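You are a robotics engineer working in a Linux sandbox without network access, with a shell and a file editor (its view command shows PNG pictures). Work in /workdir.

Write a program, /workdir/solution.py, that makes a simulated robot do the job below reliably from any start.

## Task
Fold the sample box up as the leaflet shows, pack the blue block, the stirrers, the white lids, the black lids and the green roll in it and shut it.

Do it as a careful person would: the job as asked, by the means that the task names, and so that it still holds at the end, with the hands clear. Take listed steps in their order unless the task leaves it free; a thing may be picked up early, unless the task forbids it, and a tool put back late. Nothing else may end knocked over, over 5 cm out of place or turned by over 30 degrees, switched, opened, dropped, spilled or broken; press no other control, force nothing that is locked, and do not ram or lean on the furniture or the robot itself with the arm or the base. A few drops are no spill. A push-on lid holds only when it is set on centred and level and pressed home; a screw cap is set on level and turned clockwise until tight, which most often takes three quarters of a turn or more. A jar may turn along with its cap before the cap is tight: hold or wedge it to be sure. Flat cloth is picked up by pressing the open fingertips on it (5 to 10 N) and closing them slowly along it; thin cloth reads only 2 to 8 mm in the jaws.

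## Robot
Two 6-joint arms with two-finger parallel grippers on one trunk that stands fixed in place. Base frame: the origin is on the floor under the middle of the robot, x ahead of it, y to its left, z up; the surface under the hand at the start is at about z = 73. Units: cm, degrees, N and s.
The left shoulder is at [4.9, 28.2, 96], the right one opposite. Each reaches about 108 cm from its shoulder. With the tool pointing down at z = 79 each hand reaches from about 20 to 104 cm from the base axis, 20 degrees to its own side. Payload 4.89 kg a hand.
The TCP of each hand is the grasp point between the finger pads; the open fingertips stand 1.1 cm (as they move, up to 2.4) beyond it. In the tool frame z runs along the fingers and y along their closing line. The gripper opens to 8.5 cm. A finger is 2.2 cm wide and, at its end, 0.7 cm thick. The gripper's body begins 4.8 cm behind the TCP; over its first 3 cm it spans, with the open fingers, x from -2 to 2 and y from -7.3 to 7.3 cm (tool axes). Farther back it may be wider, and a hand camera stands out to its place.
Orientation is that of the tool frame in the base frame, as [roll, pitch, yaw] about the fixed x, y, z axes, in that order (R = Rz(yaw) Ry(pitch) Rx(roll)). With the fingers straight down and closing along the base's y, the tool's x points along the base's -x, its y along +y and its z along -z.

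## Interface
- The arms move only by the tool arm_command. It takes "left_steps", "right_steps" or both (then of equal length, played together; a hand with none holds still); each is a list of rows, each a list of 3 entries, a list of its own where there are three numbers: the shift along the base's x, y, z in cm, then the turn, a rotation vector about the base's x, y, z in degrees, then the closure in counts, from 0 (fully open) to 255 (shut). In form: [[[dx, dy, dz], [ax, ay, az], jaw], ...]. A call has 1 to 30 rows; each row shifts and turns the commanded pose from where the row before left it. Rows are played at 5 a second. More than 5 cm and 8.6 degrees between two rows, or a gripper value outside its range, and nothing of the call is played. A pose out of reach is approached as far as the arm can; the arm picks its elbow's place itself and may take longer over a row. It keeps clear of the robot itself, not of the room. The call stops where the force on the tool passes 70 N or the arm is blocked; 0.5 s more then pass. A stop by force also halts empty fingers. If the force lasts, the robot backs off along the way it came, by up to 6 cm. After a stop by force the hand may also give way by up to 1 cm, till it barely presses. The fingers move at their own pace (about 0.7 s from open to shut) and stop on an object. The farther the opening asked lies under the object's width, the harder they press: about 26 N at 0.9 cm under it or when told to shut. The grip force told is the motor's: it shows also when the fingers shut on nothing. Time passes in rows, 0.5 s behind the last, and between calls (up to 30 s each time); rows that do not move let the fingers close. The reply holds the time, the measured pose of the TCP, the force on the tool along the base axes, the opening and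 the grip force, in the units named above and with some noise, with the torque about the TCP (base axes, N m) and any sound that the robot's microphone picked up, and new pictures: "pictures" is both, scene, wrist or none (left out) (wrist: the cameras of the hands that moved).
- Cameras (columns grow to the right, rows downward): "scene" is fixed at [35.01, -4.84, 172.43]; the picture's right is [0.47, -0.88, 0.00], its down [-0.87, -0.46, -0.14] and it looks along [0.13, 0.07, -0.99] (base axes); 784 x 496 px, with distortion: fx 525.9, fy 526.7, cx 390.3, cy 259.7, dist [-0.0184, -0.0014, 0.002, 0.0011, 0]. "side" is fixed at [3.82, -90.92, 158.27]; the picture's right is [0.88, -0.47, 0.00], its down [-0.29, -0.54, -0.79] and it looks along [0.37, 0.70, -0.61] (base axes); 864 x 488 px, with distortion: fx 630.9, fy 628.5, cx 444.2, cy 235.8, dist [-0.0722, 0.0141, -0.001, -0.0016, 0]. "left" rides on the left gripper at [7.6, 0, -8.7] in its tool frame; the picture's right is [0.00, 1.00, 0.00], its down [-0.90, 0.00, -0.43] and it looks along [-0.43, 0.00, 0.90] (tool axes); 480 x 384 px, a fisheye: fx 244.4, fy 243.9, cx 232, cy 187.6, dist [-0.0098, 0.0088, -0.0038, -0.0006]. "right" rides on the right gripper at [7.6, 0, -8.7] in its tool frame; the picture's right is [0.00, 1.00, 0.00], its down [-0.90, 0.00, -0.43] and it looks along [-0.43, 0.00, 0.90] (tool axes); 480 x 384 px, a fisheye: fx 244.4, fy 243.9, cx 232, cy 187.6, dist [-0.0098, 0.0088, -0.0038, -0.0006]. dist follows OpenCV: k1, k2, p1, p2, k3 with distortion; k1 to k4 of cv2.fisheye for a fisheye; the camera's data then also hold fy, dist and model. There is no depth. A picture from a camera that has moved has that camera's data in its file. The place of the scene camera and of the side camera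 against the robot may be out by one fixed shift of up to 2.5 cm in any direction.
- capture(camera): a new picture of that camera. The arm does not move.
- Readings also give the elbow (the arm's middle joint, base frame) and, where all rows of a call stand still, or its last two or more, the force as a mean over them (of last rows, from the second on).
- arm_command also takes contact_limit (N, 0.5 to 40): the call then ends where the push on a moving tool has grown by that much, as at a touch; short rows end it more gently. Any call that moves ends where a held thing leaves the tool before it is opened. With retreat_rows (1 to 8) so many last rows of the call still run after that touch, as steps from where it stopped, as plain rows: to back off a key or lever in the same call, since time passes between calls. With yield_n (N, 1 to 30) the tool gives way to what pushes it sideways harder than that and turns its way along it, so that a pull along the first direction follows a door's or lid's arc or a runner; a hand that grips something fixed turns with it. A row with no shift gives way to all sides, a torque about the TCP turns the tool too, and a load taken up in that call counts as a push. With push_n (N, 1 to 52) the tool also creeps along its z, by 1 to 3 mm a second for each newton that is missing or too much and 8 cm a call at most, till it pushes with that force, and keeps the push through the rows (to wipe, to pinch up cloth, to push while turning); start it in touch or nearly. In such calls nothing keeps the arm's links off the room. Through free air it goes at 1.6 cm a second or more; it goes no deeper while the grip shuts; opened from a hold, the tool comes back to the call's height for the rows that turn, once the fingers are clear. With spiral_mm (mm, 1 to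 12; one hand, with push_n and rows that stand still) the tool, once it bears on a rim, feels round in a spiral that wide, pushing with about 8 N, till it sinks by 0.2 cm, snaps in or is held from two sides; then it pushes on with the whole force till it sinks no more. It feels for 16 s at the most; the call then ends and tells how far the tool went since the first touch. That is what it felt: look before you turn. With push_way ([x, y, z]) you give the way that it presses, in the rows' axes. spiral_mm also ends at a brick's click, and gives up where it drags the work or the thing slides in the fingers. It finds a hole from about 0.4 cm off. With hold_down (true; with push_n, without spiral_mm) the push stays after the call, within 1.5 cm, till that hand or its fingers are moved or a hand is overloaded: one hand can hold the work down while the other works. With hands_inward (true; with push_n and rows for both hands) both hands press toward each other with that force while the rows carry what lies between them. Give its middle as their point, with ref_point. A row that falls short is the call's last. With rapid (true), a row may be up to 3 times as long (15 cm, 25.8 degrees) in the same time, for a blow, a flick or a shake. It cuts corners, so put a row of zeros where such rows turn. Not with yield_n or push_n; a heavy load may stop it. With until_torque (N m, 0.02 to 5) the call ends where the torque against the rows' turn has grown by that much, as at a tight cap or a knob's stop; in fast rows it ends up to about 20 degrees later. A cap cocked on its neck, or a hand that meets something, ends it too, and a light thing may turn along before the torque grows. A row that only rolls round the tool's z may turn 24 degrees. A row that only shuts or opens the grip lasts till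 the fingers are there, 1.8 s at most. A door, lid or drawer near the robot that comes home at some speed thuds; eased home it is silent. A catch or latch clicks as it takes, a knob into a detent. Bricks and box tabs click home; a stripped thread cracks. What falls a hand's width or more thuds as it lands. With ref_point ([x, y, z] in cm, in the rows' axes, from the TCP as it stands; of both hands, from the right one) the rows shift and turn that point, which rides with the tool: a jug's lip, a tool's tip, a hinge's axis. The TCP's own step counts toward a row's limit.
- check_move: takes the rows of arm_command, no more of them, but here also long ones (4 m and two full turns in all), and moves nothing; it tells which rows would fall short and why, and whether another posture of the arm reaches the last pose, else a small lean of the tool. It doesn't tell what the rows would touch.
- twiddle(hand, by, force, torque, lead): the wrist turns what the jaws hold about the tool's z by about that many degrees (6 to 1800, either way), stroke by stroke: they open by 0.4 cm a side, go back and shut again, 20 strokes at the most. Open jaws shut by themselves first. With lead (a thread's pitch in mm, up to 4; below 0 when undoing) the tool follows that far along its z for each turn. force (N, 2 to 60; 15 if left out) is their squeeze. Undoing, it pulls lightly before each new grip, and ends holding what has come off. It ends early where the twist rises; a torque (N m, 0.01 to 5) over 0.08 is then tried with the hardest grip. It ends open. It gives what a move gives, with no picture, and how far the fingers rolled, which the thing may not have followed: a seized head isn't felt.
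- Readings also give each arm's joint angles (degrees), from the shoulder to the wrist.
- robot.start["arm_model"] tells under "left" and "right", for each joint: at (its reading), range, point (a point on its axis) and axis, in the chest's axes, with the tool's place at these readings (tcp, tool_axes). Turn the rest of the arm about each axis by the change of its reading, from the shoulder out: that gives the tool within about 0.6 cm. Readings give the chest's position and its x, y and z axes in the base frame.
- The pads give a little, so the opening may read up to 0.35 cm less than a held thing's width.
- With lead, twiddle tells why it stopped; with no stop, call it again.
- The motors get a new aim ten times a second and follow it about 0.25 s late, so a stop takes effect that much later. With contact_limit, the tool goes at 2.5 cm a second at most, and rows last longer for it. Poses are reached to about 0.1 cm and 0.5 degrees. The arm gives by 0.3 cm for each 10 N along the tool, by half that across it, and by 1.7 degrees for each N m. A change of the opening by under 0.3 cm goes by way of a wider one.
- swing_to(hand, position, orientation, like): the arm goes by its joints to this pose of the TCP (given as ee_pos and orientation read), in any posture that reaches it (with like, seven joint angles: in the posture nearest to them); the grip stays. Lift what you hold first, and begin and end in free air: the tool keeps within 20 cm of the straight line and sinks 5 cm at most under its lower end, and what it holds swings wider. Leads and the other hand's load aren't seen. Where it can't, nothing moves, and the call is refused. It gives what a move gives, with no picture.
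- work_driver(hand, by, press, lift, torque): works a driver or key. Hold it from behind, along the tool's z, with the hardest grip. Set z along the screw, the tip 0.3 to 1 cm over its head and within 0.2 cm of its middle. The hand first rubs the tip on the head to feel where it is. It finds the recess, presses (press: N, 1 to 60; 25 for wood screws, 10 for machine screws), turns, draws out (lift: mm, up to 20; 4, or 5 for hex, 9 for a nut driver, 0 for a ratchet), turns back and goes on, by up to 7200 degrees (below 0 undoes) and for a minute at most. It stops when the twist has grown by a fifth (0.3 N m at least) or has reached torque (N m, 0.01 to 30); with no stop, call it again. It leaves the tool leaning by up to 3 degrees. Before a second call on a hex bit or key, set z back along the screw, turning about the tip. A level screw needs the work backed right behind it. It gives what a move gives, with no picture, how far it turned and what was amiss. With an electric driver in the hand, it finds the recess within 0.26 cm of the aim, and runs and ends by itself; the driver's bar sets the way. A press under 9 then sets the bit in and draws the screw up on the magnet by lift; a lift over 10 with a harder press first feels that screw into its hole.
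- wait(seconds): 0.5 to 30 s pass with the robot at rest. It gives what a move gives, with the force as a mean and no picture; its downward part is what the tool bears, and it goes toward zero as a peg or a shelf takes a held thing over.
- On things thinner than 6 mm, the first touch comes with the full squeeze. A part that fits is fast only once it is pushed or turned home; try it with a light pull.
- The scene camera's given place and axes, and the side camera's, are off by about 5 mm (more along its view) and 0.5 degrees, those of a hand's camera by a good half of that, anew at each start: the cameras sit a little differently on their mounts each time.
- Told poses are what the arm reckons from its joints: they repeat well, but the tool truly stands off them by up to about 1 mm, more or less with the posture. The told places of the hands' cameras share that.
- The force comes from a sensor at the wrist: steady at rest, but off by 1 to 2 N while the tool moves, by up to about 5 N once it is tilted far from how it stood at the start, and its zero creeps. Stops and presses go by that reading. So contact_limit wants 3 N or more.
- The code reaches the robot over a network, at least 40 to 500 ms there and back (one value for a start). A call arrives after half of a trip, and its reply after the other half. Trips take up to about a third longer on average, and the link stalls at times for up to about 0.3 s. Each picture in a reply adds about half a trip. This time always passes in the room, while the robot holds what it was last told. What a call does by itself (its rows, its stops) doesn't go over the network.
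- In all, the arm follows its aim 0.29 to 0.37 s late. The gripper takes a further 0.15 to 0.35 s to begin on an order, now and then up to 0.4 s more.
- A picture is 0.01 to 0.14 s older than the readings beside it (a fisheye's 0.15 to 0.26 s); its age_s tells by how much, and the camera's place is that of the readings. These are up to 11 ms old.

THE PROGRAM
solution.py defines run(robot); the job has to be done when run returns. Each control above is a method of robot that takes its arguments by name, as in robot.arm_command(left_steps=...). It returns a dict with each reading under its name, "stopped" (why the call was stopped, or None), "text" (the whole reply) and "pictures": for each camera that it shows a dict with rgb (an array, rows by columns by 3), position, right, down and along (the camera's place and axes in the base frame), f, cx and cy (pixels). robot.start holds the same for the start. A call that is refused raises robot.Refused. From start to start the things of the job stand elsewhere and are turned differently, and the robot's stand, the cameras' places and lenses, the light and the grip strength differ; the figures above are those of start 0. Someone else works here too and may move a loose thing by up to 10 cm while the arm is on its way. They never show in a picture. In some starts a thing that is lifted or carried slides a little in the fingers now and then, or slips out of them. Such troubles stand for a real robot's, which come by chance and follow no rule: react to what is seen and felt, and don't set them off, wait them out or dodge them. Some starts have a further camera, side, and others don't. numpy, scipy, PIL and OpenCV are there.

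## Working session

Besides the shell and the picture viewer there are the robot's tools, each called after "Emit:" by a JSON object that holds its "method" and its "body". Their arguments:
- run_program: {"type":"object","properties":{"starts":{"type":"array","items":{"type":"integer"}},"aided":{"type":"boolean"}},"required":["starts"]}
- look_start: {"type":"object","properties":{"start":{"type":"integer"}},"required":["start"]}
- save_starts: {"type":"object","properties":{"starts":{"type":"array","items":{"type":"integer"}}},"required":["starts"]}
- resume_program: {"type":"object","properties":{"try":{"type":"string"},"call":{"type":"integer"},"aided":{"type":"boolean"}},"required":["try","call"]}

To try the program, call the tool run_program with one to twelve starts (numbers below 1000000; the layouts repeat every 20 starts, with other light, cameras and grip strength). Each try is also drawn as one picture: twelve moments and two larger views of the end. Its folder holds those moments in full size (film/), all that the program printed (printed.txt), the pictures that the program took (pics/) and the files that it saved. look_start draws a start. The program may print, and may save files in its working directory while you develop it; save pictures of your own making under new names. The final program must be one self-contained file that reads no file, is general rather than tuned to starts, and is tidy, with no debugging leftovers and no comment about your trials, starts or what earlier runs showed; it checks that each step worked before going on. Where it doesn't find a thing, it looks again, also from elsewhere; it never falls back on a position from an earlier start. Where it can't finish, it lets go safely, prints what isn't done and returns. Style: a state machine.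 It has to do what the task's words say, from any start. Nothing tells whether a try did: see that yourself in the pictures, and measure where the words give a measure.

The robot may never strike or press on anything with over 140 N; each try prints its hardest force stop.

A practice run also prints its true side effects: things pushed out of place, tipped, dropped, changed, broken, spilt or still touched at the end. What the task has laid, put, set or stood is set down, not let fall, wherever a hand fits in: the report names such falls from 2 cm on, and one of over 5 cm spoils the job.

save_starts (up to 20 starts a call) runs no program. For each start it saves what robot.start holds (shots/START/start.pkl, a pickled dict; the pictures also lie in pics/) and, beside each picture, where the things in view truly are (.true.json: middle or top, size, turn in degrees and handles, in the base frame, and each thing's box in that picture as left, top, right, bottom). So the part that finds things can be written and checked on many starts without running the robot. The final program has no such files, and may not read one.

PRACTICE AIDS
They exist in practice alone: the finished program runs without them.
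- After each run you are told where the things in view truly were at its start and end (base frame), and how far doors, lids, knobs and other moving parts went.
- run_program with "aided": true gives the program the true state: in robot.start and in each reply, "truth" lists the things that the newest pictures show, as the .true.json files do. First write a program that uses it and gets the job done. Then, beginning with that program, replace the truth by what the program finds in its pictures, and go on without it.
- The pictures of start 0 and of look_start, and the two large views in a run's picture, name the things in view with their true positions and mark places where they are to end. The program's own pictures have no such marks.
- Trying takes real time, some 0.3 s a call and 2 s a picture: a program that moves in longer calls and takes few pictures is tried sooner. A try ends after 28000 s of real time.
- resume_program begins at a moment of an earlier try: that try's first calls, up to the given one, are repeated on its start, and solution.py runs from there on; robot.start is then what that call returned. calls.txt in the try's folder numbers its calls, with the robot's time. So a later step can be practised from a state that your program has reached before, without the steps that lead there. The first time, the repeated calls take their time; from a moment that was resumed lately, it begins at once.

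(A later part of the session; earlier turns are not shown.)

```bash
cd /workdir && cat dev/p6_*.py dev/p7_*.py
```

```text
WORK_AREA = (50.0, 0.0, 0.0)


class Scene:
    """What the hand cameras have shown: the box's pose and creases, and the items' poses."""

    def __init__(self, robot, arms):
        self.robot, self.arms = robot, arms
        self.mounts = {hand: np.zeros(6) for hand in HANDS}
        self.table_tones = {}
        self.views, self.wide_views = [], []
        self.pose, self.level, self.angles = None, TABLE_Z, {}
        self.items = packing_list()

    @property
    def box(self):
        return Frame(*self.pose[:2], self.level, self.pose[2])

    def take(self, hands=HANDS):
        grippers = [(*self.arms.pose(hand), self.arms.opening(hand)) for hand in HANDS]
        self.views = []
        for hand in hands:
            view = View(hand, self.robot.capture(camera=hand)["pictures"][hand], self.mounts[hand], grippers)
            if hand not in self.table_tones:
                self.table_tones[hand] = view.table_tone()
            self.views.append(view.classify(self.table_tones[hand]))

    def find_box(self, shapes, around, shift, spin):
        """Searches for the box in each of its possible shapes; returns whether it was found."""
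        fits = [fit_box(self.views, angles, search_box(self.views, angles, around, shift, spin), LOOSE) for angles in shapes]
        pose, share = max(fits, key=lambda fit: fit[1])
        if share >= 0.5:
            self.pose = pose
        return share >= 0.5

    def follow_box(self, shapes=None):
        """Updates the box's pose from the newest views; returns how far it has moved."""
        before, shapes = self.pose, shapes or [self.angles]
        pose, share = max((fit_box(self.views, angles, before, TIGHT) for angles in shapes), key=lambda fit: fit[1])
        if share >= 0.5:
            self.pose = pose
        elif not self.find_box(shapes, before, 12, 40):
            raise Failed("the box is out of sight")
        return np.linalg.norm((self.pose - before) * [1, 1, 0.2])

    def read_creases(self, likely):
        """Sets each crease to the angle nearest to its likely one that the views allow."""
        self.angles = {**self.angles, **likely}
        for name, angle in likely.items():
            self.angles[name] = np.clip(angle, *crease_range(self.views, self.angles, self.pose, name))

    def level_at(self, place):
        u, v, _ = self.box.to_local([*place[:2], 0])
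        return CARD if abs(u) < END_U and abs(v) < SIDE_V else 0.0

    def spot(self, item, around, shift):
        """Looks for an item round a place and takes over its pose; returns whether it was seen."""
        found = [(*search_item(view, item, around, shift, self.level_at(around)), view) for view in self.views]
        pose, match, view = max(found, key=lambda one: one[1] - 0.005 * np.linalg.norm(one[2].position[:2] - one[0][:2]))
        seen = match >= item.sure - (0.15 if shift < 4 else 0.0)
        if seen:
            item.pose = fit_item(view, item, pose, self.level_at(pose))[0]
        return seen

    def follow_item(self, item, shift=12):
        if item.pose is not None and (self.spot(item, item.pose, 1.8) or self.spot(item, item.pose, shift)):
            return True
        return item.pose is None and self.spot(item, WORK_AREA, 42)

    def local_outline(self, item, margin=0.0):
        """The u and v of points round the item."""
        return self.box.to_local(placed(item.outline(margin)[0], item.pose)).T[:2]

    def bare(self, points, views):
        """Whether one of the views shows nothing but table or card at each of the points."""
        return np.max([view.vote("ground", points) for view in views], 0) > 0.2

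    def obstacles(self, item):
        """Points on the box's raised panels and on the other items."""
        points = [placed(panel.rim[panel.rim[:, 2] > 0.8], self.pose) for panel in folded(self.angles).values()]
        points += [placed(other.outline(0.0, other.height)[0], other.pose)
                   for other in self.items if other is not item and other.pose is not None]
        return np.vstack(points + [[0, 0, 0]])


class Rig:
    """Both hands, moved in the box's frame. A hand goes by its side of the box: +1 is the left, seen from the front."""

    def __init__(self, robot):
        self.arms = Arms(robot)
        self.scene = Scene(robot, self.arms)
        self.holder = None
        self.felt_table = False

    @property
    def toward_robot(self):
        """The heading along the box that points toward the robot."""
        return 180 if cos(self.scene.pose[2]) > 0 else 0

    @property
    def front_side(self):
        """The side of the hand that is nearer to the box's front; the other one works at the lid."""
        _, y, yaw = self.scene.pose
        leftward = FRONT_U * sin(yaw) - 0.4 * y * (cos(yaw) > 0)
        return 1 if leftward * cos(yaw) > 0 else -1

    def hand(self, side):
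        return "left" if side * cos(self.scene.pose[2]) > 0 else "right"

    def tip(self, side):
        return self.scene.box.to_local(self.arms.tip(self.hand(side)))

    def felt(self, side):
        return self.arms.force(self.hand(side)) @ self.scene.box.axes

    def play(self, frame, tracks, **options):
        """Moves the named hands. Only a touch that was asked for may end the move early."""
        if self.holder in tracks:
            self.arms.unpress(self.holder)
            self.holder = None
        stopped = self.arms.move(frame, tracks, **options)
        if stopped and ("contact_limit" not in options or "left the tool" in stopped):
            raise Failed(stopped)

    def move(self, tracks, **options):
        self.play(self.scene.box, {self.hand(side): ways for side, ways in tracks.items()}, **options)

    def go(self, side, *ways, **options):
        self.move({side: list(ways)}, **options)

    def press(self, side, newtons):
        self.arms.settle(self.hand(side))
        self.arms.press(self.hand(side), newtons)
        self.holder = self.hand(side)

    def above(self, hand, frame, height=HIGH, widen=0.0):
        """The waypoint straight above a hand."""
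        x, y, z = frame.to_local(self.arms.tip(hand))
        width = min(OPEN, self.arms.width[hand] + widen)
        return Way([x, y, max(z, height)], frame.axes.T @ self.arms.aim[hand][1], width, 3.0)

    def rise(self, side, height=HIGH):
        return self.above(self.hand(side), self.scene.box, height)

    def withdraw(self):
        """Loosens both grips and lifts both hands straight up."""
        table = Frame(0, 0, TABLE_Z, 0)
        for hand in HANDS:
            loose = self.above(hand, table, 0.0, widen=3.0)
            loose.rest = 4
            self.play(table, {hand: [loose, self.above(hand, table, widen=3.0)]})

    def overlook(self, x=50.0, y=19.0, look=True):
        """Takes both hands high over the work area."""
        table = Frame(0, 0, TABLE_Z, 0)
        self.play(table, {hand: [self.above(hand, table), Way([x, y * side, 34], facing(90 * side), OPEN, 4.8, rest=2)]
                          for hand, side in zip(HANDS, (1, -1))})
        if look:
            self.scene.take()
            self.scene.wide_views = self.scene.views

    def look(self, v=7.5, heading=None):
        """Takes a picture with each hand from above its side of the box."""
        self.move({side: [self.rise(side), Way([5, v * side, HIGH], facing(90 * side if heading is None else heading),
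                                               OPEN, 4.8, rest=2)] for side in (1, -1)})
        self.scene.take()

    def hold(self, side, path, axes, newtons, worker, flattens=None):
        """One open hand comes down a path and pins the box; the other goes above its work and looks again."""
        ways = [Way([u, v * side, z], axes, OPEN) for u, v, z in [(*path[0][:2], HIGH), *path]]
        worker.rest = 1
        self.move({side: ways[:2], -side: [worker]})
        self.go(side, *ways[2:], contact_limit=15)
        if self.tip(side)[2] > 1.6:
            raise Failed("something lies under the holding hand")
        self.press(side, newtons)
        if not self.felt_table:
            self.scene.level += self.tip(side)[2] - 0.38
            self.felt_table = True
        self.scene.take([self.hand(-side)])
        if self.scene.follow_box([{**self.scene.angles, flattens: 0}]) > 0.7:
            raise Failed("the box has moved")

    def hold_floor(self, side, u, v, worker, newtons=26, axes=None):
        axes = facing(90 * side, 10) if axes is None else axes
        self.hold(side, [(u, v, 5.5), (u, v, CARD + 0.4)], axes, newtons, worker)

    def hold_lid(self, side, worker):
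        """Presses the lid flat with one finger and the floor with the other."""
        path = [(END_U + 8.3 * cos(a) - 4.6, 2.0, CARD + 0.3 + 8.3 * sin(a)) for a in (42, 28, 14, 0)]
        self.hold(side, path, facing(90 * side, 10), 45, worker, flattens="back wall")


def bite(rig, side, corner, out, length, newtons):
    """Brings the fingertips down beside an edge and pushes on it; returns the reach at which they push so hard."""
    reach = length - newtons / 30
    rig.go(side, corner(length + 0.7, 2.5, 4.0), corner(length + 0.7, 1.0, 1.5), corner(length + 0.7, -0.05, 0.6),
           corner(reach, -0.05, 0.5, 1))
    for _ in range(4):
        missing = newtons - rig.felt(side) @ out
        reach -= missing / 30
        if missing < 4 or missing < 0.3 * newtons and reach < length - newtons / 20:
            return reach
        rig.go(side, corner(reach, -0.05, 0.5, 1))
    raise Failed("the fingers found no edge to lift")


def bend_flap(rig, side, name, hinge, heading, length, angle, axes, width):
    """Lifts a flat flap by friction on its edge, gets under it and bends it far enough over for its spring-back."""
    out = np.array([cos(heading), sin(heading), 0])

    def corner(reach, z, step=1.0, rest=0):
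        return Way(np.array([*hinge, z]) + reach * out, axes, width, step, -PAD_HALF * out, rest)

    if rig.scene.angles.get(name, 0) < 8:
        tight = bite(rig, side, corner, out, length, 16)
        lift = [corner((tight + a / 400) * cos(a), (tight + a / 400) * sin(a)) for a in range(8, 65, 8)]
    else:
        lift = [corner(length + 0.6, 6.0, 4.0)]
    radius = length - 1.2
    under = [corner(length + 0.6, 0.9 * length + 0.4, 2.0), corner(length + 0.6, 0.5, 2.0)]
    up = [corner(length * cos(a) + 0.1, max(0.5, length * sin(a) - 1.2)) for a in (25, 37, 49, 61, 75)]
    over = [corner(radius * cos(a) + MID * sin(a), radius * sin(a) + MID - MID * cos(a)) for a in np.linspace(90, angle, 7)]
    over[-1].rest = 5
    back = [corner(-0.7 * radius, 0.7 * radius + 0.3, 1.5), corner(0, radius + 0.3, 1.5), corner(length * 0.6, 8, 3.0)]
    rig.go(side, *lift, *under, *up, *over, *back)


def fold_side(rig, side):
    axes = facing(90 * side)
    rig.hold_floor(-side, 0.0, 2.5, Way([0, 16.2 * side, HIGH], axes, OPEN))
    bend_flap(rig, side, side_name(side) + " side", (0, side * SIDE_V), 90 * side, WALL, 168, axes, OPEN)


def fold_wing(rig, side):
    axes = facing(90 * side)
    rig.hold_lid(-side, Way([20.8, 15 * side, HIGH], axes, OPEN))
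    rig.go(side, Way([20.8, 15 * side, 9], axes, 0))
    bend_flap(rig, side, side_name(side) + " wing", (20.8, side * LID_V), 90 * side, WING, 176, axes, 0)


def fold_lid_flap(rig):
    side, axes = -rig.front_side, facing(rig.toward_robot)
    rig.hold_lid(-side, Way([29, 4.5 * side, HIGH + 2], axes, OPEN))
    rig.go(side, Way([32.3, 4.5 * side, 9], axes, 0))
    bend_flap(rig, side, "flap", (FLAP_U + 0.05, 4.5 * side), 0, FLAP + 0.05, 145, axes, 0)


def fold_ear(rig, side, end):
    """Sweeps an ear round with the inner finger, then pinches it to its side wall."""
    axes, width, z = facing(rig.toward_robot), 5.0, 2.5

    def inner(along, inward, z, step=1.4):
        point = [end * (EAR_U + along), side * (SIDE_V - inward), z]
        return Way(point, axes, width, step, [0, -side * (width + PAD_THICK) / 2, 0])

    rig.hold_floor(-side, -0.5 * end + 0.5, 2.2, inner(1.8, -4.2, HIGH, 4.0))
    sweep = [inner(3.9 * cos(a), 3.9 * sin(a), z) for a in range(-60, 121, 20)]
    pinch = [end * (EAR_U - 3.0), side * (SIDE_V - 0.8), z]
    rig.go(side, inner(1.8, -4.2, 6, 4.0), inner(1.8, -4.2, z, 2.0), *sweep, Way(pinch, axes, width, 1.0),
           Way(pinch, axes, 2.2, rest=5))
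    rig.go(side, Way(pinch, axes, width, rest=4), *sweep[:-4:-1], inner(0.7, 3.9, 8, 2.5))


def lift_wall(rig, end):
    """Lifts the front or the back wall by friction on its side edge, so that it stays off the table."""
    side = -end * rig.front_side
    holder_u, width, newtons, angle, dodge = (-1.0, 1.5, 26, 72, 0.0) if end < 0 else (3.0, 0.6, 23, 54, 0.6)
    out = np.array([0, side, 0.0])

    def edge(reach, z, step=1.0, rest=0, a=0):
        axes = facing(90 * side, dodge * max(a - 30, 0), 180)
        pad = -PAD_HALF * out + (width + PAD_THICK) / 2 * axes[:, 1] * np.sign(axes[0, 1])
        return Way([end * (END_U + 4.3 * cos(a)), side * reach, z + 4.3 * sin(a)], axes, width, step, pad, rest)

    rig.hold_floor(-side, holder_u, 1.8, Way([end * 12, 12 * side, HIGH], facing(90 * side), OPEN), newtons=50)
    rig.go(side, edge(SIDE_V + 0.7, 9, 4.0))
    tight = bite(rig, side, edge, out, SIDE_V, newtons)
    arc = [edge(tight, 0, 0.7, 3 * (a == angle), a) for a in range(9, angle + 1, 9)]
    rig.go(side, *arc, edge(SIDE_V + 1.0, 0, 1.0, a=angle), edge(SIDE_V + 6.0, 0.5, 3.0, a=angle))


def roll_front(rig):
    """Pushes the front wall up, rolls its inner wall over the ears and presses the tabs home."""
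    side, camera = rig.front_side, np.sign(rig.toward_robot - 90)

    def behind(inward, z, width, turned=0, step=1.5, rest=0):
        reach = PAD_HALF * sin(turned) + (width / 2 + PAD_THICK) * cos(turned)
        return Way([inward - END_U - reach, 2 * side, z], facing((90 + camera * turned) * side), width, step, rest=rest)

    def astride(inward, z, width, step=0.8, rest=0):
        return Way([inward - END_U, 2 * side, z], facing(90 * side), width, step, rest=rest)

    rig.hold_floor(-side, 3.5, 1.5, Way([-15, 2 * side, HIGH], facing((90 + camera * 80) * side), OPEN), 30, facing(0, 18))
    rig.arms.heard = ""
    up = [behind(-10.2 * cos(a) - 0.1, 10.2 * sin(a) - 2.2 + a / 100, 0, min(80, 140 - 1.8 * a)) for a in range(22, 78, 11)]
    over = [behind(0.1 + 4.3 * sin(a), 4.9 + 4.0 * cos(a) + a / 200, OPEN, step=1.2) for a in range(0, 91, 15)]
    down = [behind(4.3, 3.6, OPEN, step=0.7), behind(4.35, 3.2, 6.5, step=0.6), behind(4.35, 2.8, 4.0, step=0.6, rest=1),
            behind(4.35, 0.6, 4.0, step=0.8, rest=1)]
    rig.go(side, behind(-10.6, 10, 0, 80, 4.0), behind(-10.4, 1.4, 0, 80, 2.5), *up, behind(-2.0, 8.8, OPEN), *over, *down)
    rig.go(side, astride(1.2, 0.7, 3.0, 0.3), astride(0.8, 0.8, 2.2, 0.3), astride(0.35, 1.2, 0.0, 0.2, rest=3))
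    rig.go(side, astride(0.35, 0.7, 0.0, 0.3, rest=1))
    rig.go(side, astride(0.35, 0.9, 3.7, rest=3), astride(0.35, 7, 3.7, 2.5), astride(0.7, 7, 0, rest=3))
    for z in (4.5, 4.3, 4.1):
        rig.go(side, astride(0.7, 5.6, 0), astride(0.7, z, 0, 0.3, rest=2))
        if "click" in rig.arms.heard:
            break


def pusher(side, v, u, z, step=1.8, rest=0):
    """The shut fingers behind the lid, by the edge that faces the box's front."""
    return Way([u, v * side, z], facing(90 * side, 15), 0, step, [-PAD_THICK, 0, 0], rest)


def raise_back(rig):
    """Pushes the back wall, with the lid on it, up against the ears and lets it come back."""
    side, reach = -rig.front_side, FLAP_U + FLAP + 0.2 - END_U

    def behind(a):
        return pusher(side, 5, END_U + reach * cos(a) + MID, max(2.0, reach * sin(a) - 2.2))

    rig.hold_floor(-side, 0.0, 4.0, Way([24, 7 * side, HIGH + 2], facing(90 * side, 15), OPEN), axes=facing(-90 * side, 15))
    rig.go(side, pusher(side, 5, 31.3, HIGH, 4.0), pusher(side, 5, 31.3, 2.3, 3.0), *map(behind, range(12, 93, 8)),
           *map(behind, range(80, 31, -12)), pusher(side, 5, 29, 20, 3.0))


def shut_lid(rig):
    """One hand pins the front wall and guides the flap in behind it; the other swings the lid over."""
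    side, angles = -rig.front_side, rig.scene.angles
    wall, bent = angles["back wall"], angles.get("lid", 0)
    guide = rot_x(15 * side) @ facing(180, 12)

    def post(z, step=4.0, u=-6.5):
        return Way([u, -6 * side, z], guide, 0, step, [PAD_HALF, 0, 0])

    def behind(a, clear=0.0, z=None, step=1.6):
        length = FLAP_U - LID_U + 0.2
        height = WALL * sin(a) + length * sin(a + bent) - 1.8 if z is None else z
        return pusher(side, 3, END_U + WALL * cos(a) + length * cos(a + bent) + MID + clear, max(2.0, height), step)

    def on_lid(a, step=1.6, rest=0):
        return pusher(side, 3, END_U - 12 * cos(a) + MID * sin(a), WALL + MID + 12 * sin(a) + MID * cos(a), step, rest)

    rig.move({-side: [post(HIGH), post(7.5)], side: [rig.rise(side, 22), behind(wall - 4, 1.5, 22, 4.0)]})
    rig.go(-side, post(5.5), contact_limit=15)
    rig.press(-side, 20)
    if abs(rig.tip(-side)[2] - 4.9) > 0.7:
        raise Failed("the guiding hand missed the front wall")
    rig.go(side, behind(wall - 4, 1.5, step=3.0), *map(behind, np.linspace(wall, 90 - bent, 8)),
           *map(on_lid, range(85, 39, -9)))
    rig.go(side, on_lid(32), on_lid(24), on_lid(16), on_lid(8), contact_limit=25)
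    if rig.tip(side)[2] > 7.3:
        raise Failed("the lid met something")
    rig.go(-side, post(6.0, 1.0, -7.2), post(9, 2.0, -12))
    rig.go(side, on_lid(0, 0.5), on_lid(-2, 0.3, rest=4), contact_limit=25)
    rig.go(side, on_lid(6, 0.5))


def room_lacking(rig, end):
    """How far the box has to slide away from one of its ends before the fingers can work there."""
    scene, edge = rig.scene, FRONT_U if end < 0 else FLAP_U + FLAP
    if end * cos(scene.pose[2]) < 0:
        return 21.0 - scene.box.to_base([edge, 0, 0])[0]
    for gap in np.arange(0.8, 4.0, 0.2):
        line = scene.box.to_base([[edge + end * gap, v, 0] for v in np.linspace(-7, 7, 15)])
        if scene.bare(line, scene.views).mean() < 0.8:
            return 4.2 - gap
    return 0.0


def slide_box(rig, shift):
    """Drags the box along its own u under one hand."""
    side = -rig.front_side
    axes = facing(90 * side, 10)
    rig.hold_floor(side, 0.5, 0.0, Way([5, -16 * side, HIGH], facing(-90 * side), OPEN), newtons=32)
    u, v, z = rig.tip(side)
    rig.go(side, Way([u + shift + 0.25 * np.sign(shift), v, z - 32 * GIVE], axes, OPEN, 0.6, rest=2))
    rig.scene.pose = np.array([*rig.scene.box.to_base([shift, 0, 0])[:2], rig.scene.pose[2]])
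```

```bash
cd /workdir && cat dev/p8_*.py dev/p9_*.py
```

```text
GRIP_Z = 0.55  # the fingertips above the foot of a held item
CARRY_LOW = 2.6
CARRY_HIGH = 5.6
Grip = namedtuple("Grip", "heading lean gap")


def clearance(points, tcp, axes, width):
    """The least distance of the points from the gripper and its camera; below 0 within them."""
    local, least = (points - tcp) @ axes, np.inf
    for block in gripper_blocks(width) + [np.array([[2, -2.6, -12], [10, 2.6, -6.5]])]:
        beyond = np.maximum(block.min(0) - local, local - block.max(0))
        least = min(least, (np.linalg.norm(np.maximum(beyond, 0), axis=1) + np.minimum(beyond.max(1), 0)).min())
    return least


class Carrier:
    """Takes one item up across its width and sets it down elsewhere."""

    def __init__(self, rig, item):
        self.rig, self.scene, self.arms, self.item = rig, rig.scene, rig.arms, item
        across = self.scene.box.to_local([*item.pose[:2], 0])[1]
        self.side = 1 if across > 0 else -1
        self.hand = rig.hand(self.side)
        self.grip = None
        self.offset = np.zeros(3)  # the item's pose in the hand
        self.sag = 0.0
        self.squeeze = item.width - 1.0

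    def frame(self, pose):
        return Frame(*pose[:2], self.scene.level, pose[2])

    def way(self, foot, width, step=4.0, rest=0):
        """The waypoint, in the hand's own level frame, at which the item's foot is at this height."""
        return Way([0, 0, foot + GRIP_Z + self.sag], facing(0, self.grip.lean), width, step, rest=rest)

    def go(self, pose, *ways, **options):
        self.rig.play(self.frame(pose), {self.hand: list(ways)}, **options)

    def strain(self, pose, way):
        """How awkward a pose is for the arm."""
        frame = self.frame(pose)
        tcp, axes = frame.to_base(way.tcp), frame.axes @ way.axes
        return abs(self.arms.roll(self.hand, tcp, axes)) / 300 + 10 * abs(self.arms.eased(self.hand, tcp, axes) - axes).max()

    def choose_grip(self):
        """Of the grips that the arm can reach, the one with most room round the fingers."""
        item, scene = self.item, self.scene
        obstacles, level = scene.obstacles(item), scene.level_at(item.pose)
        headings = range(0, 360, 15) if item.round else (item.pose[2], item.pose[2] + 180)
        costs = {}
        for self.grip in itertools.starmap(Grip, itertools.product(headings, (0, 9, -9), (2.4, 0.9))):
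            pose, width = (*item.pose[:2], self.grip.heading), item.width + self.grip.gap
            frame, way = self.frame(pose), self.way(level, width)
            room = clearance(obstacles, frame.to_base(way.tcp), frame.axes @ way.axes, width)
            landing = frame.to_base([[x, sign * (width / 2 + 0.6), 1.0] for x in (-1, 0, 1) for sign in (1, -1)])
            costs[self.grip] = (self.strain(pose, way) + abs(self.grip.lean) / 30 - 0.3 * self.grip.gap - 2 * min(room, 0.8)
                                - 0.5 * scene.bare(landing, scene.views).mean())
        for self.grip in sorted(costs, key=costs.get)[:12]:
            if self.arms.reaches(self.frame((*item.pose[:2], self.grip.heading)), self.hand,
                                 [self.way(HIGH, OPEN), self.way(level, OPEN)]):
                return np.array([*item.pose[:2], self.grip.heading])
        raise Failed(f"the {item.name} is out of reach")

    def approach(self):
        """Brings the hand over the item and looks at it until it stays where it was seen."""
        rig, item = self.rig, self.item
        rig.go(-self.side, rig.rise(-self.side), Way([0, -26 * self.side, HIGH + 3], facing(-90 * self.side), OPEN, 4.8))
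        for _ in range(3):
            pose = self.choose_grip()
            self.go(pose, rig.above(self.hand, self.frame(pose)), self.way(HIGH, OPEN, 4.8), self.way(7.5, OPEN, rest=2))
            self.scene.take([self.hand])
            if not self.scene.follow_item(item):
                item.pose = None
                raise Failed(f"the {item.name} is out of sight")
            if np.linalg.norm(item.pose[:2] - pose[:2]) < 2.0:
                return
        raise Failed(f"the {item.name} doesn't stay in its place")

    def take_up(self):
        item, level = self.item, self.scene.level_at(self.item.pose)
        pose = self.choose_grip()
        width = item.width + self.grip.gap
        self.go(pose, self.way(7.5, width), self.way(5.0 if level else 2.5, width, 2.5))
        self.go(pose, self.way(level, width), contact_limit=8)
        if self.foot() > level + 0.5:
            raise Failed(f"the fingers met something beside the {item.name}")
        self.go(pose, self.way(level, self.squeeze, rest=4))
        self.check_hold()
        self.offset = np.array([0, 0, 0 if item.round else wrap(2 * (item.pose[2] - pose[2])) / 2])
        return pose

    def foot(self):
        return self.arms.tip(self.hand)[2] - self.scene.level - GRIP_Z - self.sag

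    def holds(self):
        return abs(self.arms.opening(self.hand) - self.item.width + 0.05) < 0.6

    def check_hold(self):
        if not self.holds():
            raise Failed(f"the {self.item.name} is not in the hand")

    def look_in_hand(self, pose):
        """Measures how the item sits between the fingers."""
        self.scene.take([self.hand])
        view, foot = self.scene.views[0], self.foot()
        found, match = search_item(view, self.item, pose, 1.8, foot)
        if match > 0.5:
            found, level = fit_item(view, self.item, found, foot, 0.1)
            turned = 0 if self.item.round else wrap(2 * (found[2] - pose[2])) / 2
            self.offset = np.array([self.frame(pose).to_local([*found[:2], 0])[0], 0, turned])
            self.sag += max(0.0, foot - level - 0.15)

    def hand_pose(self, target):
        """The easier of the two poses of the hand that put the item at the target."""
        poses = []
        for heading in (target[2] - self.offset[2], target[2] - self.offset[2] + 180):
            poses.append(np.array([*(target[:2] - self.offset[0] * np.array([cos(heading), sin(heading)])), heading]))
        return min(poses, key=lambda pose: self.strain(pose, self.way(0, OPEN)))

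    def set_down(self, pose, height):
        """Lowers the item until it bears on what is under it, and lets go."""
        level = self.scene.level_at(pose)
        self.go(pose, self.way(height, self.squeeze, 3.0), carrying=True)
        self.go(pose, self.way(level - 0.2, self.squeeze), carrying=True, contact_limit=12)
        self.check_hold()
        foot = self.foot()
        if foot > level + 1.0:
            raise Failed(f"the {self.item.name} met something on its way down")
        width = self.item.width + 0.7
        self.go(pose, self.way(max(foot, level - self.sag), width, rest=4), self.way(2.5, width, 1.2), self.way(8, width, 3.0))
        self.item.pose = np.array([*self.frame(pose).to_base([self.offset[0], 0, 0])[:2], pose[2] + self.offset[2]])

    def put_into_slot(self):
        """Carries the item low along the box, measures its seat in the hand, lifts it over the wall and sets it in."""
        origin, box = self.take_up(), self.scene.box
        u, v, _ = box.to_local([*origin[:2], 0])
        height = CARRY_LOW if abs(v) > 14 else CARRY_HIGH
        gate = box.to_base([np.clip(u, -5, 1), 17.5 * self.side, 0])[:2]
        self.go(origin, self.way(height, self.squeeze, 1.5), carrying=True)
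        self.go((*gate, origin[2]), self.way(height, self.squeeze, 3.0), carrying=True)
        pose = np.array([*gate, self.hand_pose(self.slot())[2]])
        self.go(pose, self.way(height, self.squeeze, rest=2), carrying=True)
        self.check_hold()
        self.look_in_hand(pose)
        self.go(pose, self.way(CARRY_HIGH, self.squeeze, 2.0), carrying=True)
        try:
            self.scene.follow_box()
            self.set_down(self.hand_pose(self.slot()), CARRY_HIGH)
        except Failed:
            if self.holds():
                self.arms.move(box, {self.hand: [self.rig.rise(self.side, CARRY_HIGH + 1)]})
                self.set_down(pose, CARRY_HIGH)
            raise

    def slot(self):
        return np.array([*self.scene.box.to_base([*self.item.slot[:2], 0])[:2], self.scene.pose[2] + self.item.slot[2]])

    def put_aside(self, place):
        origin = self.take_up()
        self.go(origin, self.way(CARRY_LOW, self.squeeze, 1.5), carrying=True)
        self.set_down(np.array([*place, origin[2]]), CARRY_LOW)


def is_packed(scene, item, tolerance=0.8):
    """Whether the item lies at its slot, clear of where the flap and the wings will come down."""
    if item.pose is None:
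        return False
    u, v = scene.local_outline(item)
    shift = scene.box.to_local([*item.pose[:2], 0])[:2] - item.slot[:2]
    turned = 0 if item.round else wrap(2 * (item.pose[2] - scene.pose[2] - item.slot[2])) / 2
    off = np.linalg.norm(shift) + abs(sin(turned)) * item.length / 4
    return off < tolerance and -6.3 < u.min() and u.max() < 7.6 and abs(v).max() < 9.2


def pack(rig, item):
    carrier = Carrier(rig, item)
    carrier.approach()
    if not is_packed(rig.scene, item):
        carrier.put_into_slot()


def in_zones(u, v, zones):
    """Whether an outline, along the last axis, reaches into one of the zones (least u, greatest u, half width)."""
    return np.any([(low < u) & (u < high) & (abs(v) < half) for low, high, half in zones], (0, -1))


def move_aside(rig, item, zones):
    """Sets an item on the nearest bare place of the table that lies outside the zones."""
    scene, carrier = rig.scene, Carrier(rig, item)
    carrier.approach()
    poses = pose_grid(item.pose, 18, 1.0, 0, 1)
    u, v, _ = np.moveaxis(scene.box.to_local(placed(item.outline(1.2)[0], poses)), -1, 0)
    points = placed(np.vstack([item.outline(margin)[0] for margin in (-1.0, 0.5, 2.2)]), poses)
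    own = (abs(carrier.frame(item.pose).to_local(points)[..., :2]) < np.array([item.length, item.width]) / 2 + 1.5).all(-1)
    free = (own | scene.bare(points, scene.wide_views + scene.views)).mean(-1) > 0.97
    free &= ~in_zones(u, v, zones) & (poses[:, 0] > 28) & (v.mean(-1) * carrier.side > 0)
    if not free.any():
        raise Failed(f"there is no free place for the {item.name}")
    carrier.put_aside(min(poses[free, :2], key=lambda place: np.linalg.norm(place - item.pose[:2])))


ATTEMPTS = 4
SURVEY_PLACES = ((50, 19), (40, 12), (58, 24))
LOCKED = {"left side": 90, "right side": 90, "left front ear": 90, "right front ear": 90, "wall top": 90, "inner wall": 90}

# A fold is done when its crease rests at `least` or more. `likely` are the angles to which the card springs back,
# `along` those that follow from it and `missed` those that are likely when it went wrong.
# The hands need `zone` (least u, greatest u, half width) free of items, and room beyond the box's `end`.
Fold = namedtuple("Fold", "name action arguments crease least likely along missed zone end",
                  defaults=({}, None, (0, 0, 0), 0))
Pack = namedtuple("Pack", "name item")


def leaflet_plan(items):
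    plan = []
    for side, name in ((-1, "right"), (1, "left")):
        plan.append(Fold(f"fold the {name} side up", fold_side, (side,), f"{name} side", 72, {f"{name} side": 82},
                         {f"{name} front ear": -32, f"{name} back ear": -32}, zone=(-5.6, 5.6, 17.9)))
    for side, name in ((1, "left"), (-1, "right")):
        plan.append(Fold(f"fold the {name} front ear in", fold_ear, (side, -1), f"{name} front ear", 60,
                         {f"{name} front ear": 85}))
    plan.append(Fold("lift the front wall", lift_wall, (-1,), "front wall", 14, {"front wall": 25},
                     zone=(-15.0, 0.0, 13.3), end=-1))
    plan.append(Fold("roll the front wall over", roll_front, (), "front wall", 80, {"front wall": 90}, LOCKED,
                     {"front wall": 45, "wall top": 40, "inner wall": 30}, zone=(-21.3, 0.0, 9.9)))
    for side, name in ((-1, "right"), (1, "left")):
        plan.append(Fold(f"fold the {name} back ear in", fold_ear, (side, 1), f"{name} back ear", 60,
                         {f"{name} back ear": 85}))
    plan.append(Fold("lift the back wall", lift_wall, (1,), "back wall", 8, {"back wall": 17}, zone=(8.0, 31.0, 14.6), end=1))
    plan.append(Fold("raise the back wall", raise_back, (), "back wall", 24, {"back wall": 33}, zone=(8.0, 35.0, 9.5)))
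    for side, name in ((-1, "right"), (1, "left")):
        plan.append(Fold(f"fold the {name} wing up", fold_wing, (side,), f"{name} wing", 70,
                         {"back wall": 31, f"{name} wing": 92}, zone=(19.0, 22.6, 16.6)))
    plan.append(Fold("fold the lid's flap up", fold_lid_flap, (), "flap", 56, {"back wall": 31, "flap": 76},
                     zone=(8.0, 35.0, 9.5)))
    plan += [Pack(f"pack the {item.name}", item) for item in items]
    plan.append(Fold("shut the lid", shut_lid, (), "lid", 84, {"lid": 90}, {"back wall": 90, "flap": 90},
                     {"back wall": 36, "lid": 30}))
    return plan


class State(Enum):
    SURVEY = auto()
    CHOOSE = auto()
    FIND_ITEM = auto()
    CLEAR_WAY = auto()
    MAKE_ROOM = auto()
    FOLD = auto()
    CHECK_FOLD = auto()
    PACK = auto()
    CHECK_PACK = auto()
    RECOVER = auto()
    FINISH = auto()
    END = auto()


class Job:
    """The state machine: each state is the method of its name and returns the next state."""

    def __init__(self, robot):
        self.refused = robot.Refused
        self.rig = Rig(robot)
        self.scene = self.rig.scene
        self.todo = leaflet_plan(self.scene.items)
        self.packed = []
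        self.tries = Counter()
        self.unchecked = None

    @property
    def step(self):
        return self.todo[0]

    def run(self):
        state = State.SURVEY
        while state is not State.END:
            try:
                state = getattr(self, state.name.lower())()
            except (Failed, self.refused) as trouble:
                print(f"{state.name}: {trouble}")
                state = State.END if state is State.FINISH else State.RECOVER
        for step in self.todo:
            print(f"Not done: {step.name}")
        if not self.todo:
            print("The box is folded, packed and shut.")

    def may_try(self, what, times=ATTEMPTS):
        """Counts one more try of something in the present step."""
        self.tries[self.step.name, what] += 1
        return self.tries[self.step.name, what] <= times

    def shapes(self):
        """The creases' angles as they may be now."""
        angles = self.scene.angles
        if self.unchecked is not State.CHECK_FOLD:
            return [angles]
        return [{**angles, **self.step.likely, **self.step.along}, {**angles, **(self.step.missed or {})}]

    def zones(self):
        return [step.zone for step in self.todo if isinstance(step, Fold)]

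    def in_the_way(self):
        return [item for item in self.scene.items
                if item.pose is not None and in_zones(*self.scene.local_outline(item, 0.2), self.zones())]

    def survey(self):
        """Finds the box from high above; the first time it also shows how the cameras sit on their mounts."""
        scene, first = self.scene, self.scene.pose is None
        for place in SURVEY_PLACES:
            self.rig.overlook(*place)
            if scene.find_box(self.shapes(), WORK_AREA, 24, 180):
                break
        else:
            raise Failed("the box is out of sight")
        if first:
            self.rig.look(13, self.rig.toward_robot)
            scene.pose, _ = fit_box(scene.wide_views + scene.views, {}, scene.pose, LOOSE, calibrate=True)
            scene.views = scene.wide_views
        for item in scene.items:
            if item not in self.packed and not scene.follow_item(item):
                item.pose = None
                scene.follow_item(item)
        return self.unchecked or State.CHOOSE

    def choose(self):
        if not self.todo:
            return State.FINISH
        if isinstance(self.step, Pack):
            state = State.FIND_ITEM if self.step.item.pose is None else State.PACK
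            return state if self.may_try(state) else State.FINISH
        if self.in_the_way() and self.may_try(State.CLEAR_WAY):
            return State.CLEAR_WAY
        if self.step.end and room_lacking(self.rig, self.step.end) > 0.4 and self.may_try(State.MAKE_ROOM, 2):
            return State.MAKE_ROOM
        return State.FOLD if self.may_try(State.FOLD) else State.FINISH

    def find_item(self):
        """Looks for the item in the box, then from several places high above."""
        self.rig.look()
        if not self.scene.spot(self.step.item, self.scene.pose, 8):
            for place in SURVEY_PLACES:
                self.rig.overlook(*place)
                if self.scene.follow_item(self.step.item):
                    break
        return State.CHOOSE

    def look_round(self):
        self.rig.look()
        self.scene.follow_box(self.shapes())
        for item in self.scene.items:
            if item not in self.packed:
                self.scene.follow_item(item)

    def clear_way(self):
        move_aside(self.rig, self.in_the_way()[0], self.zones())
        self.look_round()
        return State.CHOOSE

    def make_room(self):
        slide_box(self.rig, -self.step.end * room_lacking(self.rig, self.step.end))
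        self.look_round()
        return State.CHOOSE

    def fold(self):
        self.unchecked = State.CHECK_FOLD
        self.step.action(self.rig, *self.step.arguments)
        return State.CHECK_FOLD

    def check_fold(self):
        scene, step, before = self.scene, self.step, self.scene.angles
        self.look_round()
        scene.angles, self.unchecked = self.shapes()[0], None
        scene.read_creases(step.likely)
        if scene.angles[step.crease] >= step.least:
            if step.likely[step.crease] == 90:
                scene.angles[step.crease] = 90
            self.todo.pop(0)
        else:
            print(f"CHECK_FOLD: the {step.crease} rests at {scene.angles[step.crease]:.0f} degrees")
            scene.angles = before
            scene.read_creases(step.missed or {name: before.get(name, 0) for name in step.likely})
        return State.CHOOSE

    def pack(self):
        self.unchecked = State.CHECK_PACK
        pack(self.rig, self.step.item)
        return State.CHECK_PACK

    def check_pack(self):
        """Checks the newest item and those before it; one that is out of place is packed again."""
        scene, item = self.scene, self.step.item
        self.look_round()
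        self.unchecked = None
        tolerance = 0.8 if self.tries[self.step.name, State.PACK] < 3 else 3.0
        if item.pose is not None and scene.spot(item, item.pose, 1.8) and is_packed(scene, item, tolerance):
            self.packed.append(item)
            self.todo.pop(0)
        else:
            print(f"CHECK_PACK: the {item.name} is not at its place in the box")
        return State.CHOOSE

    def recover(self):
        if not self.may_try(State.RECOVER, 2 * ATTEMPTS):
            return State.FINISH
        self.rig.withdraw()
        return State.SURVEY

    def finish(self):
        if self.todo:
            self.rig.withdraw()
        self.rig.overlook(look=False)
        return State.END


def run(robot):
    Job(robot).run()
```

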